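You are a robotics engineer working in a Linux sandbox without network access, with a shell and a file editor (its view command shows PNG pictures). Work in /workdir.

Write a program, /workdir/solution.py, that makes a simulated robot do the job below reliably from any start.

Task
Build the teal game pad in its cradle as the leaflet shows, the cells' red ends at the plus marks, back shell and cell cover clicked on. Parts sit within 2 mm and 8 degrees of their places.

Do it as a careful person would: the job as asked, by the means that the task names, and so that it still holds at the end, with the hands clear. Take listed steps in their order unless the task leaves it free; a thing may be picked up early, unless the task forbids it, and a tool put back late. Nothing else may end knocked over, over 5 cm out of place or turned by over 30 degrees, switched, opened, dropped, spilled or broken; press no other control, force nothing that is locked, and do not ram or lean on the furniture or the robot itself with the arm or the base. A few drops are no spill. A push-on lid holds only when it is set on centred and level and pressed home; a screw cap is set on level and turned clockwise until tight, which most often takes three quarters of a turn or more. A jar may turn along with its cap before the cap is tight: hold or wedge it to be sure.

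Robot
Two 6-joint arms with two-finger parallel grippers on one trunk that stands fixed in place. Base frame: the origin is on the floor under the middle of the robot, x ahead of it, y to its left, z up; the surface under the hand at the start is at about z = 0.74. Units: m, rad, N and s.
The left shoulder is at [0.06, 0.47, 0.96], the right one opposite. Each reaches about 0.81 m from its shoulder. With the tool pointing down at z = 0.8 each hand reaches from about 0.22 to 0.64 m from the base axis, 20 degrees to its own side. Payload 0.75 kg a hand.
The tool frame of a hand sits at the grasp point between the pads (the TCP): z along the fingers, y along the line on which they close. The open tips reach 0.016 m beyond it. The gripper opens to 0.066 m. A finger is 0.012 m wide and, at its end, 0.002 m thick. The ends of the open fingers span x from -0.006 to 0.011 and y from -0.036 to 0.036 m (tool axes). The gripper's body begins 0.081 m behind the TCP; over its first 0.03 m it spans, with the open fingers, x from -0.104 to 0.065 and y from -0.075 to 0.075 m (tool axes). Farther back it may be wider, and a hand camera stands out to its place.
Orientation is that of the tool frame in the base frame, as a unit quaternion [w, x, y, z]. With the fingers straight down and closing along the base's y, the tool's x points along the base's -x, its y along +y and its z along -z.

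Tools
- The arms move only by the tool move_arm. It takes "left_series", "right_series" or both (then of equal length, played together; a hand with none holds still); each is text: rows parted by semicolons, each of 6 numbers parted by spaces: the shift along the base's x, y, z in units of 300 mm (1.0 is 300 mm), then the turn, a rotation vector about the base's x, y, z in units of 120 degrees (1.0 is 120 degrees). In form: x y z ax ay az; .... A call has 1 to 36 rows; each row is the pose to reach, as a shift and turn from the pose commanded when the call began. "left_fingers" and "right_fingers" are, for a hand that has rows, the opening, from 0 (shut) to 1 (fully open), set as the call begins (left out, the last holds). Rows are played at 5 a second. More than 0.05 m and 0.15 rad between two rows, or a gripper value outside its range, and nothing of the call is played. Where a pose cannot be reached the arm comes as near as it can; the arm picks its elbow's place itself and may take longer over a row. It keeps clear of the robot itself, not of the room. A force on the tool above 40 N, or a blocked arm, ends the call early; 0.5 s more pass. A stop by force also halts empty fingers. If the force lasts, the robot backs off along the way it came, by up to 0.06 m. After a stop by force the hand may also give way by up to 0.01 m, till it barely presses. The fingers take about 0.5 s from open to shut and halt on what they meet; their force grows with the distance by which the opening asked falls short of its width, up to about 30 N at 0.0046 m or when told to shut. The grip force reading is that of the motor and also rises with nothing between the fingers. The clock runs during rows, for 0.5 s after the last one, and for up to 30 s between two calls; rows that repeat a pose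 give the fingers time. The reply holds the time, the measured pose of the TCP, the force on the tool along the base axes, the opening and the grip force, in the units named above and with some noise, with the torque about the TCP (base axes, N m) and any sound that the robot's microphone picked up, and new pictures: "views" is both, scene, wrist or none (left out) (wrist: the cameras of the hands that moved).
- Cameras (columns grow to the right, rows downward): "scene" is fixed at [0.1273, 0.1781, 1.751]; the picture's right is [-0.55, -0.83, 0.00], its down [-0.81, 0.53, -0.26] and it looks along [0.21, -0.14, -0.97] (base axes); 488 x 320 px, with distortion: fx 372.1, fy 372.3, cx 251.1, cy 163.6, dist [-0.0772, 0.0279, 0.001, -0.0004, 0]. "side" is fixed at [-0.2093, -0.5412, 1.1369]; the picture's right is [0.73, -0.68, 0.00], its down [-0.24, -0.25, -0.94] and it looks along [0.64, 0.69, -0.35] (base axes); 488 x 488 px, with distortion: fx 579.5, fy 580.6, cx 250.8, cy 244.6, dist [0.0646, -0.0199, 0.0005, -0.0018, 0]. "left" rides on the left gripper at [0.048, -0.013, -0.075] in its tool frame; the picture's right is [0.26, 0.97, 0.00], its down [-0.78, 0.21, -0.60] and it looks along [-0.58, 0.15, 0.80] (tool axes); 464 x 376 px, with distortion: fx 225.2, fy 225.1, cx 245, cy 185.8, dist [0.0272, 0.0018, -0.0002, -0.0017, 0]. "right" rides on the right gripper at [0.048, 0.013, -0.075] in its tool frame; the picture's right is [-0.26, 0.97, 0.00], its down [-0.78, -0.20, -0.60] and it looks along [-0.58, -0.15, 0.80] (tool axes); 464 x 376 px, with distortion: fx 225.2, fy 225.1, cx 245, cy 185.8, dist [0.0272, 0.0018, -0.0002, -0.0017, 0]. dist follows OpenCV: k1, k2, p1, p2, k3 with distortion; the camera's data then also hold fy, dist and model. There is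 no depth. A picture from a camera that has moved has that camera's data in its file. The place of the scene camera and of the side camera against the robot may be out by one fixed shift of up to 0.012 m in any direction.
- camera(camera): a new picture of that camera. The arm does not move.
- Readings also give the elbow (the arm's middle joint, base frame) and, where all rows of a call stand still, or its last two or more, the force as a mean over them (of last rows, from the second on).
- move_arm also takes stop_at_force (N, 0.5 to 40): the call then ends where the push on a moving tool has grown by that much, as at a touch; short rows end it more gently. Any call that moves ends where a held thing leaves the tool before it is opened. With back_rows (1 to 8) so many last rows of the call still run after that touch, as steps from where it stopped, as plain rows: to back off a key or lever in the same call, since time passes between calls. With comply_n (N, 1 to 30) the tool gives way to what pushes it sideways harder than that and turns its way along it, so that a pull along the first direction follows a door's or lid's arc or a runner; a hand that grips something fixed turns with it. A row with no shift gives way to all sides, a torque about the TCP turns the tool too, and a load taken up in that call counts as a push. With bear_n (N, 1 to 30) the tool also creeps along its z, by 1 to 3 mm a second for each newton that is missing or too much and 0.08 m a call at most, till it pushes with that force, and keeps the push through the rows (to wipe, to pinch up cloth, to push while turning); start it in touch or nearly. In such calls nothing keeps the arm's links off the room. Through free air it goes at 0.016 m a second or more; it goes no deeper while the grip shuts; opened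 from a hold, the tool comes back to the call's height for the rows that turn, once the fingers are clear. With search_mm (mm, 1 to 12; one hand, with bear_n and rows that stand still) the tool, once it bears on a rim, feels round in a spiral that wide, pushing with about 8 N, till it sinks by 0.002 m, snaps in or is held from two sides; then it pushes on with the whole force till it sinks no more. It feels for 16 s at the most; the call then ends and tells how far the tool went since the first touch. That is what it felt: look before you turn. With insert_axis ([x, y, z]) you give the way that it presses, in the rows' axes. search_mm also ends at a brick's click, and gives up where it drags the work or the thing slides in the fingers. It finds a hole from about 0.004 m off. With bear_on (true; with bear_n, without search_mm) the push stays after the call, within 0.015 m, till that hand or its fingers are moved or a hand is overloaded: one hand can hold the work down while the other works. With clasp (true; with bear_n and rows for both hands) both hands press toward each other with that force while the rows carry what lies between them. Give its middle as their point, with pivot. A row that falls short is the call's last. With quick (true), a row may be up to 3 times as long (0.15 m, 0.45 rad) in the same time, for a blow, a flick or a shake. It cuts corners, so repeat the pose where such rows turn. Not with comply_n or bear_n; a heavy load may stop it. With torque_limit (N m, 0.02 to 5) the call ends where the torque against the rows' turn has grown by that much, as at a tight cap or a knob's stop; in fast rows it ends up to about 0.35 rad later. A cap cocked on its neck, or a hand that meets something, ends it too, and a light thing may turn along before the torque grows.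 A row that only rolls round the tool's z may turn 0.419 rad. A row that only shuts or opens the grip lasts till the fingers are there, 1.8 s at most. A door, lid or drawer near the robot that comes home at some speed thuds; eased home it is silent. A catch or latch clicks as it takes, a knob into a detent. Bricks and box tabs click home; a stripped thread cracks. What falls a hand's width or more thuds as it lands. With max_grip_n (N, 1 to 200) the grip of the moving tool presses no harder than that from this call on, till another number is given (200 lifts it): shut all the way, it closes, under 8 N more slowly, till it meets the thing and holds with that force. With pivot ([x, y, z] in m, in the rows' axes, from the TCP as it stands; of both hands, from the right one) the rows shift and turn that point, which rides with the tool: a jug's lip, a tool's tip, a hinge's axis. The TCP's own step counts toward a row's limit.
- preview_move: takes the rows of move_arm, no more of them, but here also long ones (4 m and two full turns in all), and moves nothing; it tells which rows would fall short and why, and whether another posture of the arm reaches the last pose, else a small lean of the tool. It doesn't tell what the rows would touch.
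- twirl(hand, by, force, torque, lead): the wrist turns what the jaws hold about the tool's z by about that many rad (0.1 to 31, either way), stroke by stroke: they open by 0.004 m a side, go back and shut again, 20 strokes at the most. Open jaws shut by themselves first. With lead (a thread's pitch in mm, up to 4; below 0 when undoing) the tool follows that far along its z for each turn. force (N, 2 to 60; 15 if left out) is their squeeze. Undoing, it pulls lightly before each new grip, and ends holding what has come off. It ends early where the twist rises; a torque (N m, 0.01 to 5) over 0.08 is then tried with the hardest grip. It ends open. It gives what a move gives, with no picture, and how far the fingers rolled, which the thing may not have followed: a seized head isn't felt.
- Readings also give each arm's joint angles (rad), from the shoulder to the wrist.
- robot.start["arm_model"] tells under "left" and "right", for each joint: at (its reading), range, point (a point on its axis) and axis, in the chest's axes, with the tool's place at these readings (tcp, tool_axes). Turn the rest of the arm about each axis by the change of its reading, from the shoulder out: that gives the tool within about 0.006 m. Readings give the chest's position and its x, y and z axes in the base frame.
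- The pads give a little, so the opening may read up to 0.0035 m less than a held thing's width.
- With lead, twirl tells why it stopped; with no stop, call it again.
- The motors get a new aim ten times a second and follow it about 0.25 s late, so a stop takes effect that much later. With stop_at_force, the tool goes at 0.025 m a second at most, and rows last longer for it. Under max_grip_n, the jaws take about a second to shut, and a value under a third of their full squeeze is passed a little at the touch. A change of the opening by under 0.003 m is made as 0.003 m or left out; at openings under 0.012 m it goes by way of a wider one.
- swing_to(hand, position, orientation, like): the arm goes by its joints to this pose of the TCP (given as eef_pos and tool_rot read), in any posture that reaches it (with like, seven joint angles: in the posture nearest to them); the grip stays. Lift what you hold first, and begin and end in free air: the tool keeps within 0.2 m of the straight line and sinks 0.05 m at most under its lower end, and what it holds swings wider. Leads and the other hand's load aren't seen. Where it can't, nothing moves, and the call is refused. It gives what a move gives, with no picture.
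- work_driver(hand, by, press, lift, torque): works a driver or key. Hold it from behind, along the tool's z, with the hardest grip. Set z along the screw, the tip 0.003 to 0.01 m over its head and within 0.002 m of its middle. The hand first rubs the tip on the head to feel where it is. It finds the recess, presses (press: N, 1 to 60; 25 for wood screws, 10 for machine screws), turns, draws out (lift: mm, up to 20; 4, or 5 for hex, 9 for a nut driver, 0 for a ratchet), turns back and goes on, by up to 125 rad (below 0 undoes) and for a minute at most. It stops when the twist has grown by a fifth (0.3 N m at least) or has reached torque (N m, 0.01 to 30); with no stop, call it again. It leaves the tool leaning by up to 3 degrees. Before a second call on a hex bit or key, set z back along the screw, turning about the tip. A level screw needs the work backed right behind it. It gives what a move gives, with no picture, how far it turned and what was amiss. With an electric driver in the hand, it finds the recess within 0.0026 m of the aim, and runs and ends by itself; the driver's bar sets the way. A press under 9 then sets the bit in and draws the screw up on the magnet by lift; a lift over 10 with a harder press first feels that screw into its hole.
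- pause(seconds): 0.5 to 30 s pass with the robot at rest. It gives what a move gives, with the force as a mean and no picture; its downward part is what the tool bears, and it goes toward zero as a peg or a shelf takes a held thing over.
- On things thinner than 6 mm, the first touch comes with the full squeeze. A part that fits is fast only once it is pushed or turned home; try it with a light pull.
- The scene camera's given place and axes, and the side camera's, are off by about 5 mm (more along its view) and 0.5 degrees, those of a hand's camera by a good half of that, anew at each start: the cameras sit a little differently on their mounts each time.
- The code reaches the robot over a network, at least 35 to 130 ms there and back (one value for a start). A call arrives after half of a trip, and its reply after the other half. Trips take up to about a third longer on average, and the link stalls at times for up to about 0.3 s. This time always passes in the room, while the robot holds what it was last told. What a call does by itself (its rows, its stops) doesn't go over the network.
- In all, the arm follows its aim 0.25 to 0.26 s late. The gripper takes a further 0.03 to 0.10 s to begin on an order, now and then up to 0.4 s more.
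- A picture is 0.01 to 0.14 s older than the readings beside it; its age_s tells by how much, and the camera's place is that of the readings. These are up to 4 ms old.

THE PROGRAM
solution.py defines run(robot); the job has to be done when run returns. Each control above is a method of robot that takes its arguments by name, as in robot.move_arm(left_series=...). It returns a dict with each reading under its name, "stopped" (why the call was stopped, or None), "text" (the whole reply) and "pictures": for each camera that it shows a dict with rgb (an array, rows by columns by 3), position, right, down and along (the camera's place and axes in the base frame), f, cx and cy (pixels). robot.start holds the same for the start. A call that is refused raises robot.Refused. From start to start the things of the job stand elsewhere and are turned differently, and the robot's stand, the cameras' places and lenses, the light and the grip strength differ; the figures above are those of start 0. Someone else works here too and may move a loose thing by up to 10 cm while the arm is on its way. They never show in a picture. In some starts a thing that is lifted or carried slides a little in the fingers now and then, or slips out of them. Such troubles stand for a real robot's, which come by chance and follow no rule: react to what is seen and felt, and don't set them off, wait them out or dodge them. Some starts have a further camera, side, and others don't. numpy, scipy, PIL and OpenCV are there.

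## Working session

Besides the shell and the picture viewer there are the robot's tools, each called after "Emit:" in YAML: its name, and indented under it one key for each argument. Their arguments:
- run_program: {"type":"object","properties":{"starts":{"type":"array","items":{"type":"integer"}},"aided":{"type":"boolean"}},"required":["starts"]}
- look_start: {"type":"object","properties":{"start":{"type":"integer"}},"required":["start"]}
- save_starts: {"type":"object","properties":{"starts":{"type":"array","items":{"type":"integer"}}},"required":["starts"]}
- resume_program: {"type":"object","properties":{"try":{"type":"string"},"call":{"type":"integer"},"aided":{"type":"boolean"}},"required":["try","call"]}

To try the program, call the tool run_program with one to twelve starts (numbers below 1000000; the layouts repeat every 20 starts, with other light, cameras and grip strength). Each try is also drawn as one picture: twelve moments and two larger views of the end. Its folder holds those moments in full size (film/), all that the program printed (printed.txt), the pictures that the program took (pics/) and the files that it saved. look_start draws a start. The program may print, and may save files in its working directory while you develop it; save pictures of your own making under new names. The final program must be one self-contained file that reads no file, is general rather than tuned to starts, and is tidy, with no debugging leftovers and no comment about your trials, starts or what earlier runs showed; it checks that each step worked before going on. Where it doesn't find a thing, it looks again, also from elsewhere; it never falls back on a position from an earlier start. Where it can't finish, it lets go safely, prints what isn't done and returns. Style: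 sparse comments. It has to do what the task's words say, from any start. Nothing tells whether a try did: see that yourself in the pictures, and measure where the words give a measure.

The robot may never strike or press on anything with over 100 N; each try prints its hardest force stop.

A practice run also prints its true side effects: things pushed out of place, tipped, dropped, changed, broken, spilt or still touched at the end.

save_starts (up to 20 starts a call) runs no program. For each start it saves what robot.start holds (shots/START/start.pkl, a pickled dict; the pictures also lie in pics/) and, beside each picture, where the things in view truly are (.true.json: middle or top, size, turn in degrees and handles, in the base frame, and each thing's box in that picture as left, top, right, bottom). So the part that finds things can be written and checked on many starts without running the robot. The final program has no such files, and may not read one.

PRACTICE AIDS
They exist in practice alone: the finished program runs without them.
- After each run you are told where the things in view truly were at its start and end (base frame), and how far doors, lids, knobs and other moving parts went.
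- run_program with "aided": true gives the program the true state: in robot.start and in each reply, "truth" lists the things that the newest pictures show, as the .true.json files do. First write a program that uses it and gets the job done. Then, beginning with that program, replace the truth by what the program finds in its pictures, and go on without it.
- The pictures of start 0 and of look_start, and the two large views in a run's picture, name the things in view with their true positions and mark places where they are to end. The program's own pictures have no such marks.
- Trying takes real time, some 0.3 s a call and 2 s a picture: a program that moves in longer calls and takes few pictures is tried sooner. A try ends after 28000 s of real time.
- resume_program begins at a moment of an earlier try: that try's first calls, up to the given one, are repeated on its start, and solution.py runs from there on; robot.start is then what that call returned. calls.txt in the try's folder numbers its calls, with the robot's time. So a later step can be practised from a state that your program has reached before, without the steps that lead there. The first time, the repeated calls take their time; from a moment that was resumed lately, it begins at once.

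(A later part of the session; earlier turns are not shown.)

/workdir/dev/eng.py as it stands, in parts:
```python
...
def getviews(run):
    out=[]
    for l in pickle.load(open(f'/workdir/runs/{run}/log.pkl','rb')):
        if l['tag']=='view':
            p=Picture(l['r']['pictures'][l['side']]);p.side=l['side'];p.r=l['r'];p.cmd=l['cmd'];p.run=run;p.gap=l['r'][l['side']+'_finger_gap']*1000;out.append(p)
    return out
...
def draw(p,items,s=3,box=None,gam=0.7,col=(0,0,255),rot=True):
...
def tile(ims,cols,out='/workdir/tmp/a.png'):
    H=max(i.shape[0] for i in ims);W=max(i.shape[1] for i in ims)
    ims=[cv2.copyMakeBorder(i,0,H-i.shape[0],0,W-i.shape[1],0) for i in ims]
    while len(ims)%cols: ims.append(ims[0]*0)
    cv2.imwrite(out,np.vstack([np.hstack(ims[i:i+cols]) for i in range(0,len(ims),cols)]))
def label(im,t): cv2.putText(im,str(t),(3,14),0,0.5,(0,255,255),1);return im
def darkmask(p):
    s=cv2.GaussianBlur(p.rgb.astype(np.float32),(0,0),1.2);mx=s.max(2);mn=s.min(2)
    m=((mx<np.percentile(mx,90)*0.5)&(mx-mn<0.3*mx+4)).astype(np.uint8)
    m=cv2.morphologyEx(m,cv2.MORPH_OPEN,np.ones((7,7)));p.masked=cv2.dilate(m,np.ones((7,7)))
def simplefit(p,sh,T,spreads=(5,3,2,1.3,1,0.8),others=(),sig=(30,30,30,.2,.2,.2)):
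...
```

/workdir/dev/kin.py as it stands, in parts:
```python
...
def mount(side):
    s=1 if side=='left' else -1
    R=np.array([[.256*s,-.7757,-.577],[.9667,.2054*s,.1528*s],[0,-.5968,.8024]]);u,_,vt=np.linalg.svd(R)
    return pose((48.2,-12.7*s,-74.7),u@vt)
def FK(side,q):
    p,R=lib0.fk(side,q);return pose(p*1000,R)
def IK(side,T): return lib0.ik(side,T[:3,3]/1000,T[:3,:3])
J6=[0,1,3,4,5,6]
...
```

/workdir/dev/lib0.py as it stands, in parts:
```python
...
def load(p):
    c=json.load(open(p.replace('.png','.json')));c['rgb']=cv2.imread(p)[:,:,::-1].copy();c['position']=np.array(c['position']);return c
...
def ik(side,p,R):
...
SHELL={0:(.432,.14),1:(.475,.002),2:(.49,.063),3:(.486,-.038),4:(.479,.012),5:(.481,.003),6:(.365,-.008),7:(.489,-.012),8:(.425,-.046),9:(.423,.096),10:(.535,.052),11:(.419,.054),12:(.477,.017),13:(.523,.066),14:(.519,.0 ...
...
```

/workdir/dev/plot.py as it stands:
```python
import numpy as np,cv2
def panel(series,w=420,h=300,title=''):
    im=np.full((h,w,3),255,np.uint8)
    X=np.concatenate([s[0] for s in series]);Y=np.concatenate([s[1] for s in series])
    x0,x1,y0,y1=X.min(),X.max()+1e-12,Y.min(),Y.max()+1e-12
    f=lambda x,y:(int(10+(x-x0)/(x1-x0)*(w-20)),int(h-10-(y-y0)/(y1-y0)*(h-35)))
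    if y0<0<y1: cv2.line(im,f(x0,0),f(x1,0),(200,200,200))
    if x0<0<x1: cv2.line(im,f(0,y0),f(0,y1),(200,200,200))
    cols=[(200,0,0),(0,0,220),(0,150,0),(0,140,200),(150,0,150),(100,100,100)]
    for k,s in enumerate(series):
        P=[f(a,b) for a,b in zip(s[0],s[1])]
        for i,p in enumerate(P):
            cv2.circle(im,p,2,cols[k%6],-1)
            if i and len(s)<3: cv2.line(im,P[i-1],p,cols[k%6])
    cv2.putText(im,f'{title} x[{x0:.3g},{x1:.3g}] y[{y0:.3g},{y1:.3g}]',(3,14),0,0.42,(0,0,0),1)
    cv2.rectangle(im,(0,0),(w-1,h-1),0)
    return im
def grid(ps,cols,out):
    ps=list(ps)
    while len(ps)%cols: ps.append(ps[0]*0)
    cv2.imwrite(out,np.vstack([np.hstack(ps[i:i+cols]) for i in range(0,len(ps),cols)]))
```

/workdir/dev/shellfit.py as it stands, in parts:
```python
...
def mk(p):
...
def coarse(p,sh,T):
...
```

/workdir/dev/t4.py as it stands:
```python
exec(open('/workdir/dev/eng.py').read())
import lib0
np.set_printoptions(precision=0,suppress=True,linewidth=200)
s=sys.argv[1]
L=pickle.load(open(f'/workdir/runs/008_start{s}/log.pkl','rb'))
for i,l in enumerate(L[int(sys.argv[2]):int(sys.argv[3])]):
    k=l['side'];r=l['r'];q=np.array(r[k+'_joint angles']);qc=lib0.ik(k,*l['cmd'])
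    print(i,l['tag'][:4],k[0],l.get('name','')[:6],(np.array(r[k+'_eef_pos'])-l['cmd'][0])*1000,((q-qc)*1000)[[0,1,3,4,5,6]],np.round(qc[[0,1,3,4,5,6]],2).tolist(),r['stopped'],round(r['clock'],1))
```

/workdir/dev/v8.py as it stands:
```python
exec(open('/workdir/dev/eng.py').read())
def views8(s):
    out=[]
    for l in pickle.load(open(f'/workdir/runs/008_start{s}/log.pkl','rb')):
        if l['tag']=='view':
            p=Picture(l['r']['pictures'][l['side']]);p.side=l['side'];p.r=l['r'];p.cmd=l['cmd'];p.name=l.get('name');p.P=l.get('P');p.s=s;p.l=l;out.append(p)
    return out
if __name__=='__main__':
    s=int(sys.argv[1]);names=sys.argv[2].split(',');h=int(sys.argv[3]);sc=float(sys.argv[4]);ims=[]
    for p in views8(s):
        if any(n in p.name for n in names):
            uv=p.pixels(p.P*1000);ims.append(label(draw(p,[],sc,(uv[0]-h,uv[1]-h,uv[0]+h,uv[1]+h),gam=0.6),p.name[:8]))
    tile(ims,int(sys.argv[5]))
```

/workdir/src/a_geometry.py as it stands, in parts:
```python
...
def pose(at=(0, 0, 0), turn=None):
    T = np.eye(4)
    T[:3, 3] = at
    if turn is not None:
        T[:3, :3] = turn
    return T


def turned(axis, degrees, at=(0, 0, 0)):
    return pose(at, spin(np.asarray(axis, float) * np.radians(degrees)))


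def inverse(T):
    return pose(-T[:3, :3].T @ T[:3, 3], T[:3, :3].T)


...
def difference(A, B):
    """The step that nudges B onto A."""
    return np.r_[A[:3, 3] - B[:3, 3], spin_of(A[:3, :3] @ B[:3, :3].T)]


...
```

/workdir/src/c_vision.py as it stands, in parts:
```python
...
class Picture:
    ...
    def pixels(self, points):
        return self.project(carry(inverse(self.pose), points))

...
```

```bash
cd /workdir/dev
cat > t5.py <<'EOF'
exec(open('shellfit.py').read().split("if __name__")[0])
exec(open('kin.py').read().split("if __name__")[0].split("\n",1)[1])
exec(open('v8.py').read().split("if __name__")[0].split("\n",1)[1])
par=pickle.load(open('../tmp/shellpar.pkl','rb'));sh=mk(par);print(par)
V=views8(9);np.set_printoptions(precision=2,suppress=True,linewidth=200)
for g in (0,24):
    T=None
    for j,p in enumerate(V[g:g+24]):
        darkmask(p)
        if T is None:
            T=inverse(p.pose)@turned(Z,-90,(SHELL[9][0]*1000,SHELL[9][1]*1000,755));T=coarse(p,sh,T)
        else: T=inverse(p.pose)@W
        T,sc,n=simplefit(p,sh,T);W=p.pose@T
        tool=p.read@inverse(mount('left'));true=turned(Z,-90)@inverse(T)@inverse(mount('left'))
        if j==0: t0=true[:3,3]-p.cmd[0]*1000
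        qc=lib0.ik('left',*p.cmd);q=np.array(p.r['left_joint angles'])
        print(p.l['i'],round(sc,2),p.l['d'][:2]*1000,'read',tool[:3,3]-p.cmd[0]*1000,'true',true[:3,3]-p.cmd[0]*1000-t0,np.round((q-qc)[J6]*1000),np.round((IK('left',tool)-qc)[J6]*1000))
EOF
python t5.py
```

```text
{'L': 176, 'W': 60.135, 'cr': 16.471, 'wall': 2.668, 'H': 10.477, 'fl': 2, 'kx': 42.942, 'ks': 14.465, 'kd': 12.444, 'cx': 42.902, 'cl': 28.657, 'cw': 10.324, 'mx': 11.958, 'my': -10.019, 'ml': 11.749, 'mw': 7.771, 'rx': 74.488, 'ro': 18.997, 'ri': 14.384, 'rh': 6.589, 'px': 16.029, 'py': 19.493, 'pd': 7.639, 'ph': 12.829, 'qd': 3.642, 'qh': 18.831, 'sq': 5.973, 'sh': 11.285, 'sh2': 11.295, 'nx': 45.951, 'nl': 22.177, 'nh': 1.818, 'ky': 0.005, 'ry': -0.004}
0 0.65 [0. 0.] read [-5.48  1.44 -4.85] true [0. 0. 0.] [ 1.  4. 10.  4.  4. -3.] [ 4.  4. 10.  4.  3. -1.]
1 0.65 [0. 0.] read [-5.24  3.15 -5.15] true [ 0.12  1.46 -0.24] [-0.  4. 12.  4.  4. -5.] [ 2.  3. 13.  3.  3. -4.]
2 0.65 [0. 0.] read [-4.97  2.23 -5.89] true [ 0.63  0.85 -0.94] [-0.  6. 10.  6.  2. -0.] [ 2.  6. 11.  4.  1.  3.]
3 0.66 [ 1.11 -0.64] read [-5.99  1.96 -5.82] true [-0.57  0.46 -0.98] [ 4.  5. 14. -3.  1.  7.] [ 6.  4. 13. -3.  0. 10.]
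4 0.66 [0.83 0.65] read [-5.81  1.68 -4.26] true [-0.61  0.11  0.6 ] [2. 4. 9. 6. 8. 0.] [4. 3. 9. 6. 8. 2.]
5 0.66 [1.08 1.25] read [-5.92  1.83 -4.88] true [-0.33  0.05 -0.12] [ 2.  3. 15.  5. -3.  2.] [ 4.  1. 16.  5. -4.  3.]
6 0.65 [-0.19 -0.05] read [-6.66  1.82 -5.57] true [-1.32  0.37 -0.63] [ 3.  5. 15.  7.  1. -1.] [ 5.  3. 14.  6.  1.  1.]
7 0.64 [-1.48  0.99] read [-6.23  2.05 -5.83] true [-0.78  0.35 -0.76] [ 0.  6. 13.  7. -1. -1.] [ 4.  4. 15.  8. -1.  0.]
8 0.64 [0. 0.] read [-6.37  1.25 -5.59] true [-1.1  -0.3  -0.91] [ 3.  6. 12.  2.  2.  5.] [ 6.  5. 12.  2.  2.  7.]
9 0.64 [0. 0.] read [-6.18  1.75 -5.29] true [-0.8   0.26 -0.57] [ 3.  6. 10.  2.  4.  2.] [ 5.  4. 11.  2.  4.  4.]
10 0.64 [0. 0.] read [-6.55  0.38 -5.59] true [-1.08 -1.11 -0.73] [ 5.  6. 10.  4.  2.  4.] [ 7.  6. 10.  4.  2.  5.]
11 0.66 [ 0.85 -0.55] read [-6.16  2.7  -6.04] true [-0.63  0.9  -1.14] [ 0.  6. 14.  7.  1. -2.] [ 3.  4. 15.  7.  1. -1.]
12 0.63 [-0.6   0.72] read [-6.54  2.73 -4.7 ] true [-1.45  0.97  0.18] [ 3.  2. 15. -3.  6.  2.] [ 6.  1. 14. -4.  6.  5.]
13 0.65 [0.85 1.46] read [-6.4   3.65 -4.76] true [-0.94  2.07 -0.1 ] [-0.  0. 20.  5. -0. -3.] [ 2. -2. 21.  4. -2. -2.]
14 0.66 [1.15 1.24] read [-6.2   2.17 -5.99] true [-0.76  0.47 -1.3 ] [4. 8. 8. 1. 9. 1.] [5. 7. 9. 1. 8. 3.]
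15 0.66 [0.16 1.27] read [-6.19  2.14 -5.14] true [-0.84  0.54 -0.2 ] [ 2.  3. 14.  2.  1. -1.] [ 5.  2. 15.  1.  1.  0.]
16 0.63 [0. 0.] read [ -5.57   2.77 -16.64] true [  0.55   1.04 -11.88] [ 1. 34.  1. -1. -3.  2.] [ 4. 32.  3. -3. -3.  3.]
17 0.63 [0. 0.] read [ -6.6    2.51 -14.52] true [-0.49  1.14 -9.69] [ 3. 27.  3.  2.  2.  2.] [ 5. 26.  5.  1.  1.  3.]
18 0.64 [0. 0.] read [ -4.92   2.6  -15.89] true [  0.56   1.53 -11.31] [ 1. 34. -2. -3.  2. -0.] [ 4. 32. -1. -3.  2.  2.]
19 0.64 [-0.39  0.32] read [ -5.66   3.15 -13.4 ] true [ 0.12  1.71 -8.24] [ 3. 25.  5. -5.  2.  4.] [ 5. 24.  6. -6.  1.  7.]
20 0.65 [ 0.88 -0.91] read [ -4.34   2.74 -13.81] true [ 1.6   1.59 -9.07] [-2. 29. -0.  2.  5. -2.] [ 2. 28. -1.  1.  4.  1.]
21 0.65 [-1.12  1.39] read [ -4.77   2.57 -13.09] true [ 1.09  1.4  -8.01] [ 0. 27.  1.  2.  3. -2.] [ 3. 25.  2.  1.  2.  0.]
22 0.65 [-0.82 -0.37] read [ -5.02   2.98 -13.77] true [ 1.03  2.04 -8.63] [-1. 26.  4. -2. -1. -0.] [ 4. 26.  4. -3. -0.  1.]
23 0.66 [ 0.85 -1.26] read [ -5.95   3.57 -14.68] true [ 0.09  2.56 -9.7 ] [ 0. 26.  6. -1.  0.  1.] [ 3. 26.  6. -1.  0.  3.]
0 0.76 [0. 0.] read [-5.28  0.19 -5.25] true [0. 0. 0.] [ 2.  8.  5.  9.  5. -5.] [ 4.  8.  5.  8.  6. -4.]
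1 0.75 [0. 0.] read [-5.41  1.88 -4.66] true [-0.25  1.39  0.38] [-0.  4.  9.  4.  5.  2.] [3. 4. 9. 3. 7. 4.]
2 0.76 [0. 0.] read [-5.96  1.5  -6.09] true [-0.6   1.02 -0.91] [ 2.  6. 14.  7. -2. -7.] [ 4.  5. 14.  6. -2. -5.]
3 0.76 [ 0.79 -0.54] read [-4.07  1.54 -4.96] true [1.09 1.26 0.06] [-0.  5. 10.  1. -2.  3.] [ 3.  4. 10.  0. -3.  5.]
4 0.77 [0.29 0.28] read [-6.67  1.57 -5.12] true [-1.24  1.25 -0.11] [ 0.  4. 14.  9.  2. -1.] [ 4.  3. 14.  7.  2.  2.]
5 0.77 [-0.99  0.8 ] read [-5.74  1.57 -5.09] true [-0.5   1.29 -0.1 ] [ 1.  7.  7.  3.  8. -2.] [4. 6. 7. 2. 9. 1.]
6 0.74 [ 0.9  -0.84] read [-5.86  1.83 -5.05] true [-0.75  1.27  0.03] [ 1.  4. 13.  7.  0. -1.] [ 3.  3. 14.  6.  0.  2.]
7 0.76 [-1.28 -1.48] read [-6.09  1.75 -4.57] true [-0.64  1.27  0.59] [ 0.  3. 14.  8.  1. -1.] [ 3.  2. 14.  8.  2. -0.]
8 0.75 [0. 0.] read [-7.21  1.29 -5.36] true [-1.86  0.95 -0.19] [ 5.  3. 16. -3.  0.  7.] [ 8.  2. 15. -3.  0. 10.]
9 0.76 [0. 0.] read [-7.6   2.24 -5.87] true [-2.12  1.61 -0.83] [ 5.  3. 19.  0. -2. -2.] [ 6.  1. 19.  0. -2. -0.]
10 0.77 [0. 0.] read [-6.34  2.01 -6.42] true [-0.96  1.65 -1.39] [ 4.  6. 14.  0.  2. -0.] [ 5.  6. 13. -0.  2.  3.]
11 0.73 [0.85 0.12] read [-5.64  1.9  -6.13] true [-0.47  1.49 -1.26] [ 3.  8. 10.  0.  2.  1.] [ 4.  7. 10. -1.  3.  3.]
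12 0.76 [0.28 0.41] read [-6.18  2.2  -6.12] true [-0.94  1.82 -0.99] [ 3.  6. 14.  2.  2.  3.] [ 4.  5. 13.  0.  2.  6.]
13 0.75 [ 0.66 -1.46] read [-5.89  1.17 -6.11] true [-0.77  0.79 -1.17] [3. 9. 9. 3. 4. 1.] [5. 8. 7. 1. 6. 4.]
14 0.77 [-1.34 -1.12] read [-6.22  2.49 -6.62] true [-0.63  1.92 -1.49] [ 1.  9.  8.  5.  7. -0.] [ 3.  8. 10.  4.  7.  2.]
15 0.77 [0.31 0.87] read [-6.29  1.63 -6.72] true [-1.    1.31 -1.81] [ 3.  9. 12.  1.  1.  2.] [ 5.  7. 11.  1.  2.  5.]
16 0.75 [0. 0.] read [ -5.42   3.23 -16.48] true [ -0.1    2.82 -11.44] [-0. 32.  5.  2. -5. -3.] [ 2. 31.  5.  1. -4. -2.]
17 0.73 [0. 0.] read [ -5.08   1.33 -13.5 ] true [ 0.6   0.91 -8.58] [ 4. 31. -4. -3.  3.  2.] [ 5. 28. -3. -4.  4.  4.]
18 0.75 [0. 0.] read [ -5.49   4.01 -16.61] true [ -0.06   3.36 -11.53] [-2. 32.  5.  2. -2. -5.] [ 1. 31.  5.  2. -2. -3.]
19 0.76 [0.22 0.88] read [ -6.59   2.04 -16.97] true [ -1.34   1.58 -12.07] [ 3. 33.  5.  3. -6. -3.] [ 5. 32.  5.  2. -5. -1.]
20 0.74 [0.03 0.17] read [ -6.15   3.29 -14.31] true [-0.53  2.58 -9.35] [-0. 27.  6.  2. -2. -9.] [ 2. 25.  8.  2. -1. -6.]
21 0.77 [-0.47  0.5 ] read [ -6.12   3.94 -15.  ] true [ -0.79   3.45 -10.11] [ 2. 27.  5. -5.  2.  6.] [ 3. 27.  5. -7.  2.  9.]
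22 0.75 [ 0.46 -0.05] read [ -6.59   3.27 -13.88] true [-1.1   2.72 -8.96] [ 2. 26.  5. -3.  2.  0.] [ 4. 24.  6. -4.  3.  3.]
23 0.75 [ 0.58 -1.38] read [ -5.99   3.09 -14.09] true [-0.61  2.73 -9.  ] [ 2. 23. 10.  0. -7. -1.] [ 4. 23. 10. -1. -6.  2.]
```

```bash
cd /workdir; python dev/t4.py 11 0 200 | awk '{print $1,$2,$3,$4,$5,$6,$7,$8}' | grep view | cut -c1-40 | paste - - - - ; python dev/v8.py 11 orange,menu,shoulder,motor 36 3 8
```

```text
4 view l orange [-1. 6. -3.] [	6 view l orange [-0. 1. -0.] [	8 view l orange [-0. 0. -0.] [	10 view l orange [-2. 1. -1.] [2.
12 view l orange [-1. -2. 2.] [	14 view l orange [-0. 3. 1.] [-2.	16 view l orange [-1. -0. -4.] [	18 view l orange [-0. 2. -2.] [-1.
22 view r cross [-1. -3. -7.] [-2.	24 view r cross [ 0. -0. -2.]	26 view r cross [-1. -2. 0.] [	28 view r cross [-1. -0. -0.] [
30 view r cross [-1. -0. -3.] [-2.	32 view r cross [-1. -1. -1.] [	34 view r cross [ 0. -3. 1.]	36 view r cross [-1. 0. -1.] [
39 view r menu k [-3. -2. -3.]	41 view r menu k [-3. -1. -2.]	43 view r menu k [-1. -2. -1.]	45 view r menu k [-1. 0. -3.]
47 view r menu k [-4. -4. -6.]	49 view r menu k [-3. -2. -3.]	51 view r menu k [-2. 0. -4.]	54 view r should [-1. -1. 1.] [-2.
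56 view r should [-1. 1. -1.] [-1.	58 view r should [0. 1. 2.] [	60 view r should [0. 1. 0.] [	62 view r should [-1. -1. 1.] [-2.
64 view r should [ 2. 1. -0.]	66 view r should [ 1. -3. -2.]	68 view r should [-1. -2. 2.] [-5.	72 view l rumble [-3. -2. -3.] [
74 view l rumble [-2. -0. -5.] [	76 view l rumble [-1. 2. -4.] [-1.	78 view l rumble [ 0. 2. -2.]	80 view l rumble [-1. -1. -4.] [
82 view l rumble [-2. -1. -4.] [	84 view l rumble [-0. 2. -6.] [	86 view l rumble [-1. 2. -3.] [-2.	89 view l square [-0. 1. -2.] [
91 view l square [-0. -1. 2.] [	93 view l square [-1. -1. -0.] [	95 view l square [-1. -0. 1.] [	97 view l square [ 1. 1. -1.]
99 view l square [-1. -1. 1.] [	101 view l square [ 1. -0. 1.]	103 view l square [-3. 0. -4.] [	106 view l narrow [-1. 3. -0.] [
108 view l narrow [-2. 1. -4.] [-2.	110 view l narrow [ 1. 1. -0.]	112 view l narrow [ 1. -0. -0.]	114 view l narrow [-2. 1. -1.] [
116 view l narrow [-1. 0. -3.] [	118 view l narrow [-1. 2. -1.] [-1.	120 view l narrow [-2. -0. -1.] [	123 view l circui [ 4. 0. -1.]
125 view l circui [ 1. -1. 1.]	127 view l circui [0. 1. 1.] [-5.	129 view l circui [1. 1. 1.] [	131 view l circui [-0. -2. 0.] [
133 view l circui [ 3. -1. 1.]	135 view l circui [-1. -1. 1.] [		
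```

View /workdir/tmp/a.png

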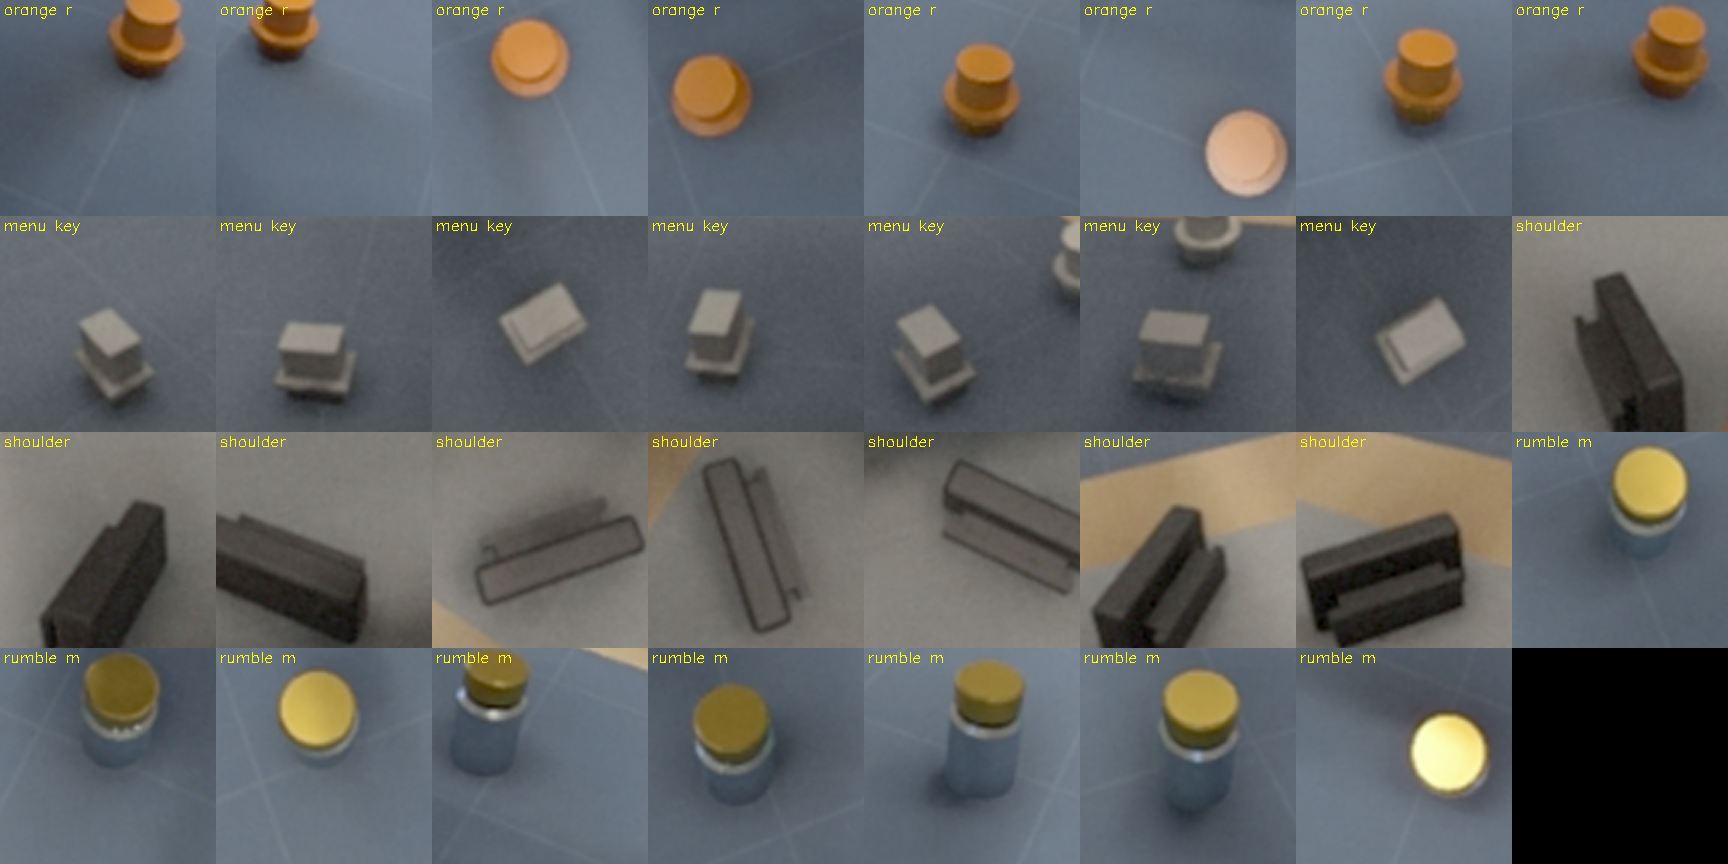

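```bash
cd /workdir; python dev/v8.py 11 square,narrow 75 1.45 8; cp tmp/a.png tmp/b.png; python dev/v8.py 0 circuit 150 1.45 4
```

```text
(no output)
```

View /workdir/tmp/b.png

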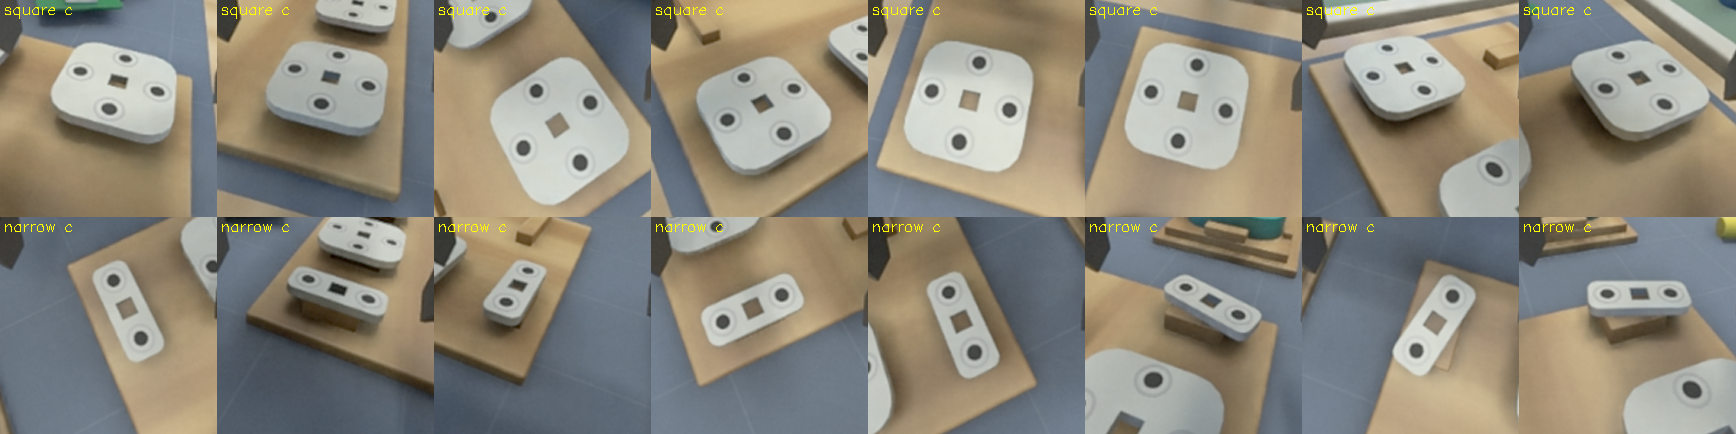

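View /workdir/tmp/a.png

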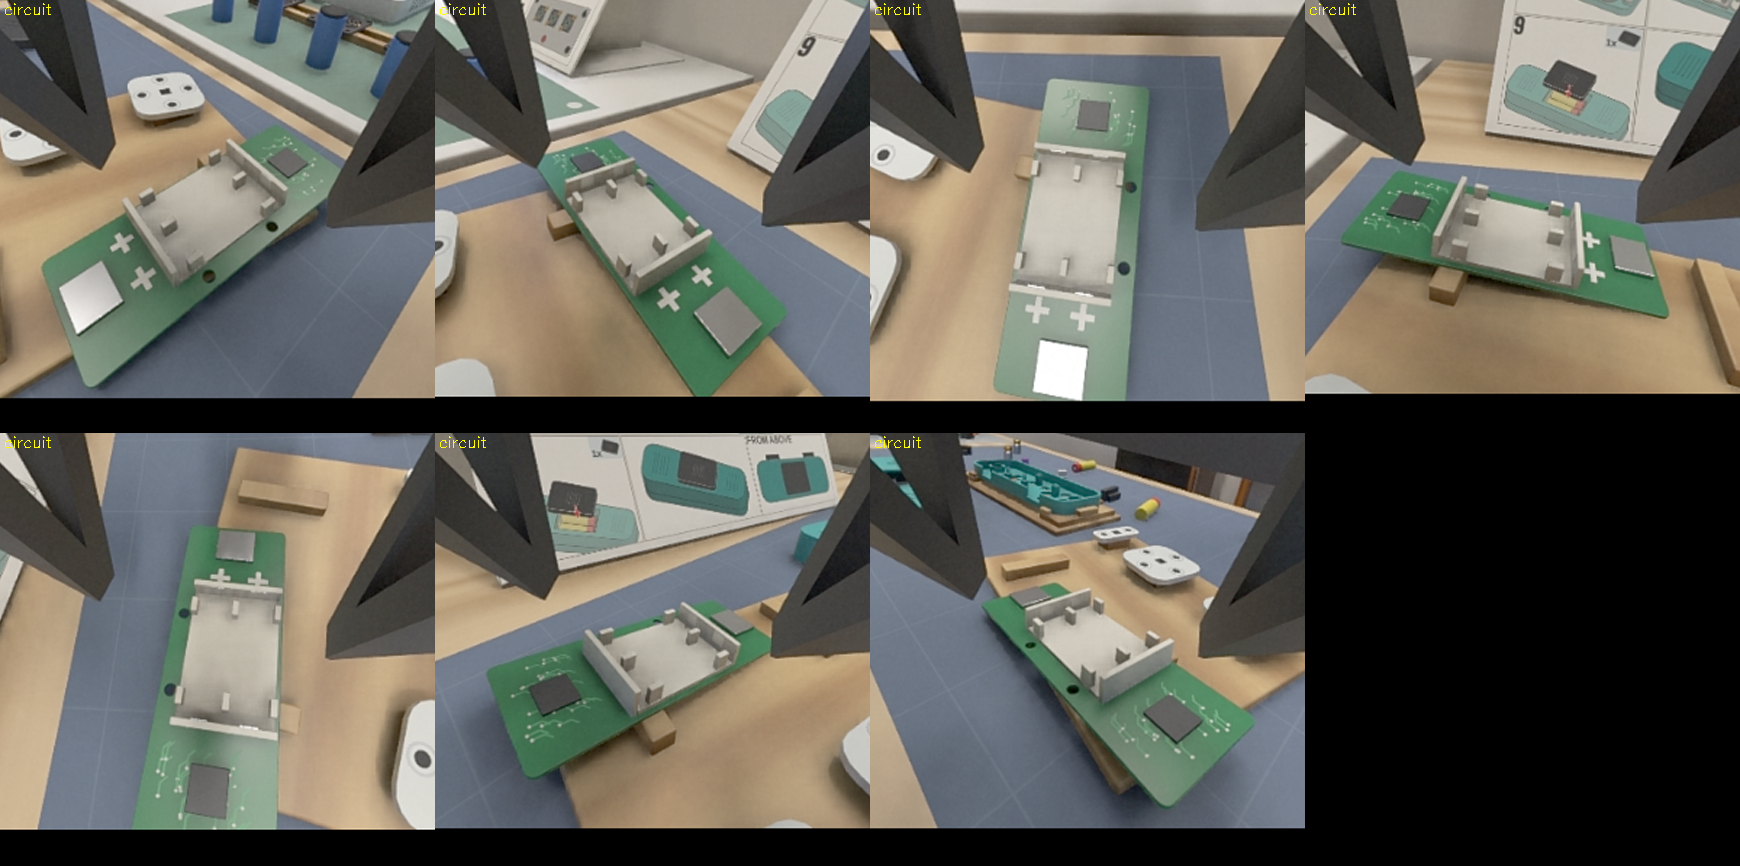

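```bash
cd /workdir; python dev/v8.py 0 cover,cell 90 1.2 8; cp tmp/a.png tmp/b.png; python - <<'EOF'
exec(open('/workdir/dev/v8.py').read().split("if __name__")[0])
ims=[]
for s in (6,11):
  for p in getviews(f'007_start{s}'):
    c={6:(484,-40,760),11:(535,-4,760)}[s]
    uv=p.pixels(np.array(c,float));d=np.linalg.norm(p.pose[:3,3]-c)
    if 100<uv[0]<380 and 130<uv[1]<330: ims.append((d,label(draw(p,[],1.4,(uv[0]-150,uv[1]-110,uv[0]+150,uv[1]+110),gam=0.6),int(d))))
ims.sort(key=lambda a:a[0]);print(len(ims));tile([i for d,i in ims[:8]],4)
EOF
```

```text
10
```

View /workdir/tmp/b.png

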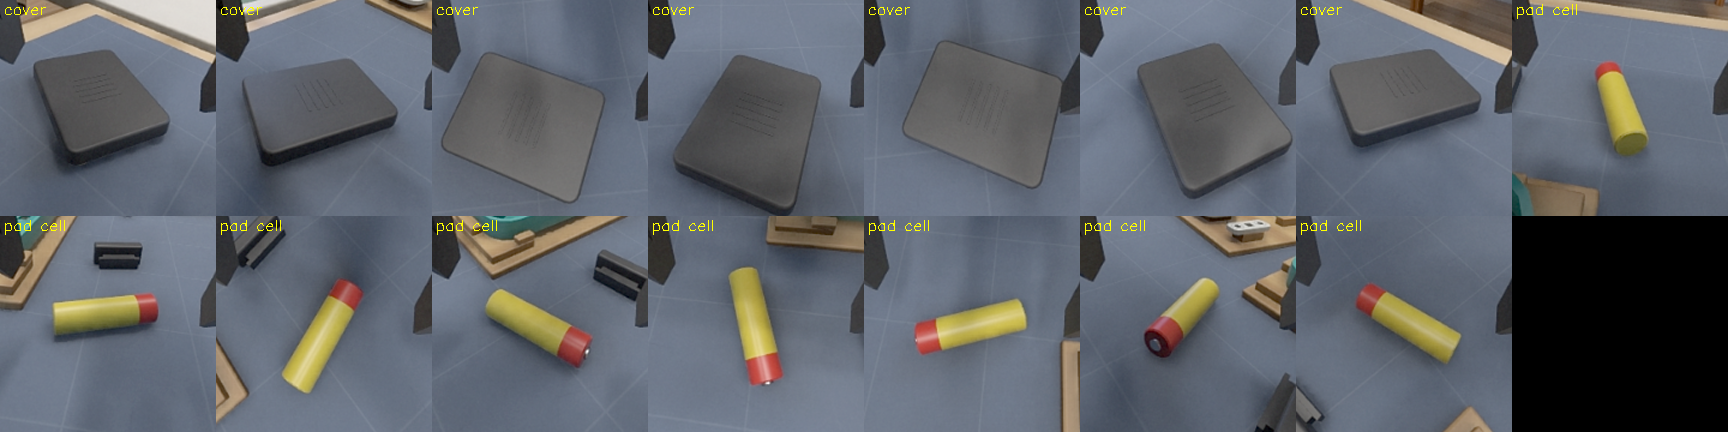

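View /workdir/tmp/a.png

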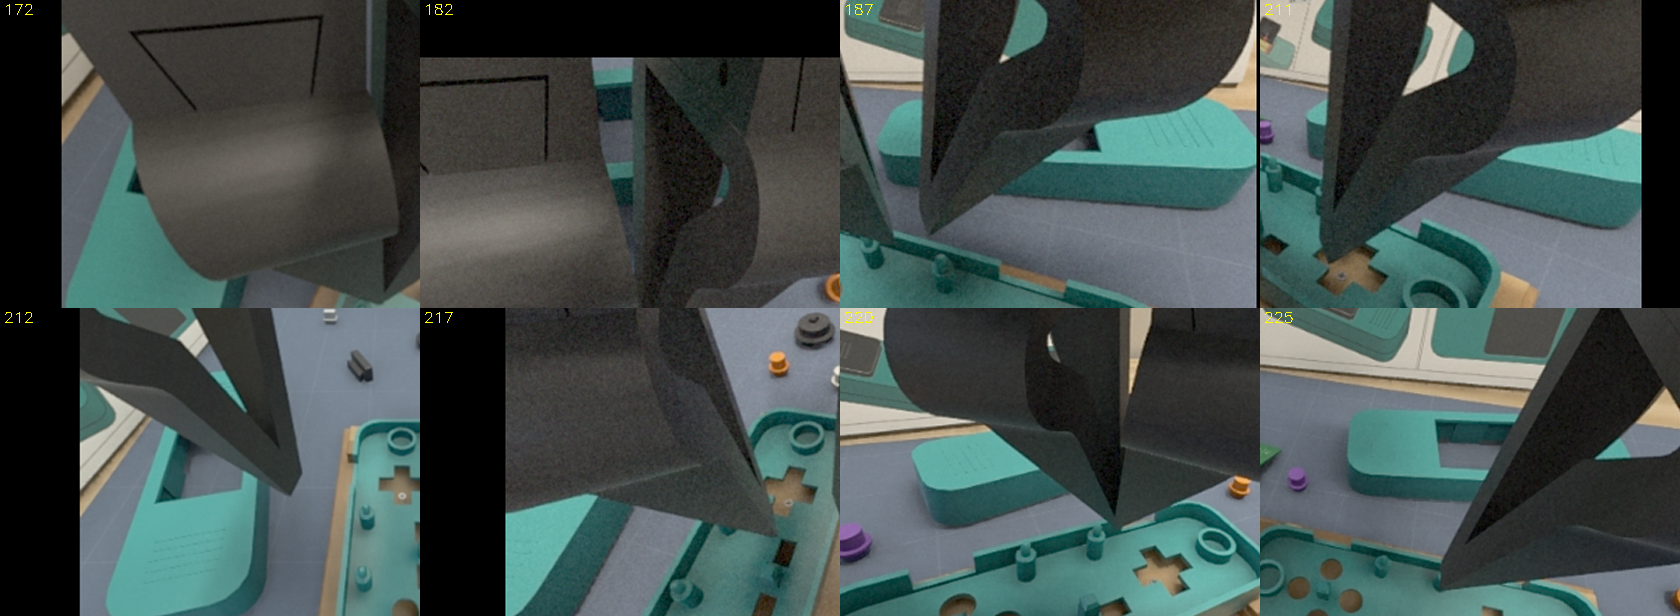

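```bash
cd /workdir/dev; cat > t6.py <<'EOF'
exec(open('kin.py').read().split("if __name__")[0])
import plot
D=[]
for run in ['008_start0','008_start11','008_start6','007_start6','007_start8','007_start10','007_start11']:
    L=pickle.load(open(f'/workdir/runs/{run}/log.pkl','rb'));prev={};bad=set()
    for l in L:
        k=l['side'];r=l['r']
        if any('out of reach' in x for x in r): bad.add(k)
        if k in bad or run[:3]=='007': continue
        q=np.array(r[k+'_joint angles'])[J6];qc=lib0.ik(k,*l['cmd'])[J6]
        if k in prev and l['tag']!='swing': D.append((run,k,prev[k][0],prev[k][1],q,qc,l['cmd'],l['tag']))
        prev[k]=(q,qc)
print(len(D))
q0,qc0,q,qc=[np.array([d[i] for d in D]) for i in (2,3,4,5)]
e=(q-qc)*1000;dq=qc-qc0
tag=np.array([d[7]=='view' for d in D]);rn=np.array([int(d[0].split('start')[1])*2+(d[1]=='left') for d in D])
ps=[]
for j in range(6):
    ps.append(plot.panel([(np.tanh(dq[rn==u,j]*8),e[rn==u,j],1) for u in np.unique(rn)],title=f'j{j} e vs dq'))
lev=np.sin(qc[:,1]+.2)*.3*2+np.sin(qc[:,1]+qc[:,2])*.3
for j,x in ((1,lev),(2,np.sin(qc[:,1]+qc[:,2])),(4,np.sin(qc[:,1]+qc[:,2]+qc[:,4]))):
    ps.append(plot.panel([(x[m],e[m,j],1) for m in (dq[:,j]>.03,dq[:,j]<-.03)],title=f'j{j} e vs lever'))
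plot.grid(ps,3,'../tmp/a.png')
EOF
python t6.py
```

```text
288
```

View /workdir/tmp/a.png

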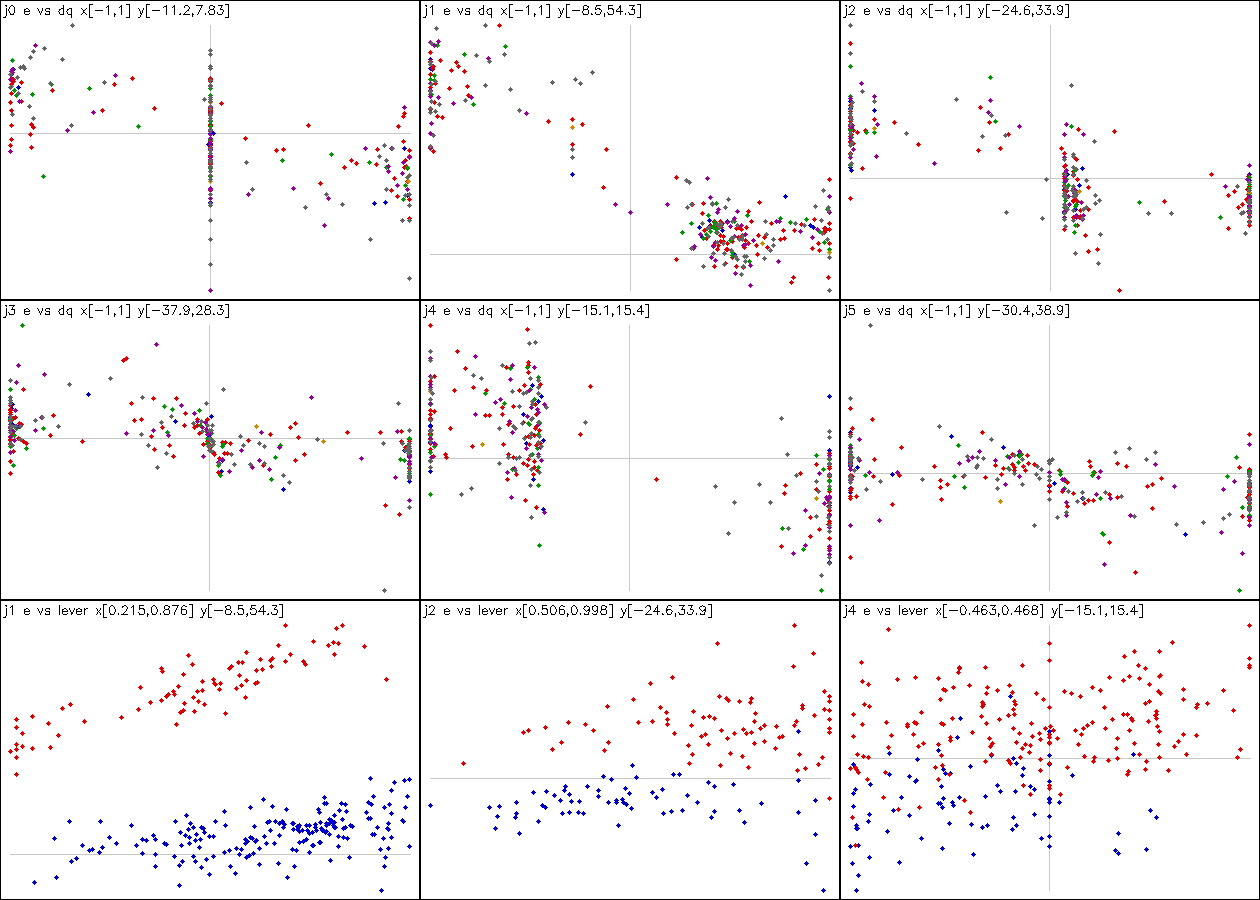

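```bash
cd /workdir/dev; cat >> t6.py <<'EOF'
def model(x,q0,qc):
    l2=np.sin(qc[:,1]+.2)*.6+np.sin(qc[:,1]+qc[:,2])*.3;l4=np.sin(qc[:,1]+qc[:,2]);z=0*l2
    sag=np.c_[z,x[0]+x[1]*l2,x[2]+x[3]*l4,z,z+x[4],z]/1000
    band=np.c_[z+x[5],x[6]+x[7]*l2,x[8]+x[9]*l4,z+x[10],z+x[11],z+x[12]]/1000
    return np.clip(q0,qc+sag-band,qc+sag+band)
def cart(x):
    m=model(x,q0,qc);f=lambda k,v:FK(k,np.r_[v[:2],0,v[2:]])
    return np.array([difference(f(d[1],a),f(d[1],b))*[1,1,1,200,200,200] for d,a,b in zip(D,q,m)])
x=least_squares(lambda x:cart(x).ravel(),[10,20,0,5,1,2,10,10,5,3,3,3,3],loss='soft_l1').x
print(x);r=cart(x)*[1,1,1,5,5,5]
print('view',r[tag].std(0),r[tag].mean(0));print('move',r[~tag].std(0),r[~tag].mean(0))
for u in np.unique(rn): print(u,(rn==u).sum(),r[(rn==u)].mean(0),r[(rn==u)].std(0))
i=np.flatnonzero(tag);i=i[~tag[i-1]];print('corr move->view',[np.corrcoef(r[i,k],r[i-1,k])[0,1].round(2) for k in range(6)])
EOF
python t6.py; cat e2.py
```

```text
288
[ 7.2  26.74 -3.68 10.43 -1.43  2.71 10.47 14.54  6.31  1.36  3.36  4.31  2.87]
view [0.93 0.88 1.28 3.53 3.47 2.66] [ 0.08 -0.08  0.07 -0.37  0.13 -0.27]
move [1.03 0.89 1.08 3.09 3.5  3.22] [ 0.15  0.01 -0.06  0.24  0.08 -0.12]
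0 18 [ 0.04 -0.2   0.02 -0.67  0.51  1.65] [0.83 0.7  1.04 3.78 2.12 2.47]
1 98 [ 0.1   0.09 -0.01  0.6  -0.02 -1.23] [1.02 0.8  1.03 3.18 3.56 2.65]
12 35 [ 0.21 -0.03  0.01 -0.83 -0.92  0.91] [0.76 0.9  0.8  3.64 3.52 2.91]
13 3 [-0.18  0.56 -0.25  2.11  1.65 -2.44] [0.77 0.39 0.38 0.95 1.68 1.05]
22 50 [-0.08 -0.27 -0.21 -0.77  0.47  1.59] [0.89 0.88 1.49 3.12 3.88 3.01]
23 84 [ 0.24 -0.02  0.13  0.03  0.31 -0.8 ] [1.09 0.99 1.29 3.18 3.3  2.64]
corr move->view [np.float64(0.31), np.float64(0.14), np.float64(0.34), np.float64(0.65), np.float64(0.52), np.float64(0.49)]
def run(robot):
    L=Arm(robot,'left');Rr=Arm(robot,'right')
    Rr.go([0.25,-0.3,1.05])
    log=[]
    def rec(tag,q):
        r=L.last
        log.append((tag,np.array(q),np.array(r['left_joint angles']),np.array(r['left_eef_pos']),np.array(r['left_tool_rot']),np.array(r['left_force']),r['clock']))
    for ip,(p,R) in enumerate((([0.45,0.1,0.84],tool(-30,5)),([0.52,0.0,0.84],tool(-45,25)),([0.3,0.3,0.84],tool(-30,0)))):
        L.go(p,R,hold=1);q0=ik('left',p,R);rec(('go',ip),q0)
        for k in range(3):
            L.last=robot.pause(seconds=1+k*2);rec(('pause',ip),q0)
        seq=np.r_[np.arange(1,9),np.arange(7,-9,-1),np.arange(-7,9)]/8
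        for amp in (np.array([0.02,0.05,0,-0.05,0.05,0.05,0.05]),):
            for s in seq:
                q=q0+amp*s;L.go(*fk('left',q));rec(('tri',ip),q)
        for k in range(3):
            L.last=robot.pause(seconds=1+k*2);rec(('pause',ip),q)
    pickle.dump(log,open('log.pkl','wb'))
    print(L.last['text'])
```

```bash
cd /workdir/dev; cat > t7.py <<'EOF'
exec(open('kin.py').read().split("if __name__")[0])
import plot
E=[];TT=[];Q=[]
for run in ['008_start0','008_start11']:
    L=pickle.load(open(f'/workdir/runs/{run}/log.pkl','rb'))
    for l in L[2:]:
        k=l['side'];r=l['r']
        if any('out of reach' in x for x in r): break
        q=np.array(r[k+'_joint angles']);qc=lib0.ik(k,*l['cmd'])
        J=np.array([difference(FK(k,q+np.eye(7)[j]*1e-4),FK(k,q))/1e-4*[1e-3,1e-3,1e-3,1,1,1] for j in J6])
        TT.append(J@np.r_[r[k+'_force'],r[k+'_ft_torque']]);E.append((q-qc)[J6]*1000);Q.append(q[J6])
E,TT=np.array(E),np.array(TT)
plot.grid([plot.panel([(E[:,j],TT[:,j],1)],title=f'j{j} tau vs e') for j in range(6)],3,'../tmp/a.png')
for j in range(6): print(j,np.polyfit(E[:,j],TT[:,j],1)*[1000,1],np.corrcoef(E[:,j],TT[:,j])[0,1],TT[:,j].std())
EOF
python t7.py
```

```text
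0 [ 8.65 -0.01] 0.09409288509166285 0.2962506133334842
1 [22.54 -0.5 ] 0.46665403264325855 0.8038794939804289
2 [113.16  -0.29] 0.7243750432803922 1.4260341261897764
3 [-5.26  0.01] -0.24254056427541298 0.14278094376896808
4 [-51.92   0.13] -0.37781482689279006 0.8166180361297228
5 [ 0.05 -0.  ] 0.012362806329924208 0.029217318885845812
```

View /workdir/tmp/a.png

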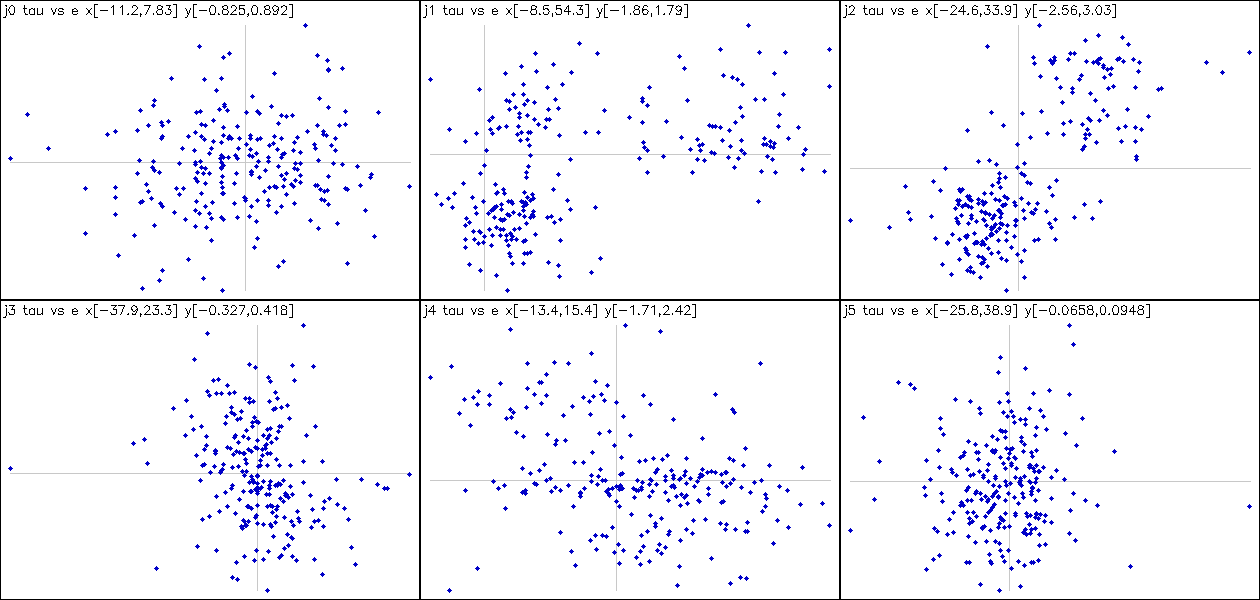

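```bash
cd /workdir/dev
python - <<'EOF'
exec(open('eng.py').read())
G={}
for s in (6,8,10,11):
    for p in getviews(f'007_start{s}'):
        if p.side=='left' and s==11: G.setdefault(round(p.gap/4),[]).append(p)
ims=[]
for k in sorted(G):
    p=G[k][0];print(k,len(G[k]),p.gap);p.rgb=np.mean([x.rgb for x in G[k]],0).astype(np.uint8)
    ims.append(label(draw(p,[],1.25,gam=0.5),round(p.gap,1)))
tile(ims,3)
EOF
```

```text
0 2 0.0
2 3 9.9
5 3 20.0
10 3 40.0
16 3 65.9
```

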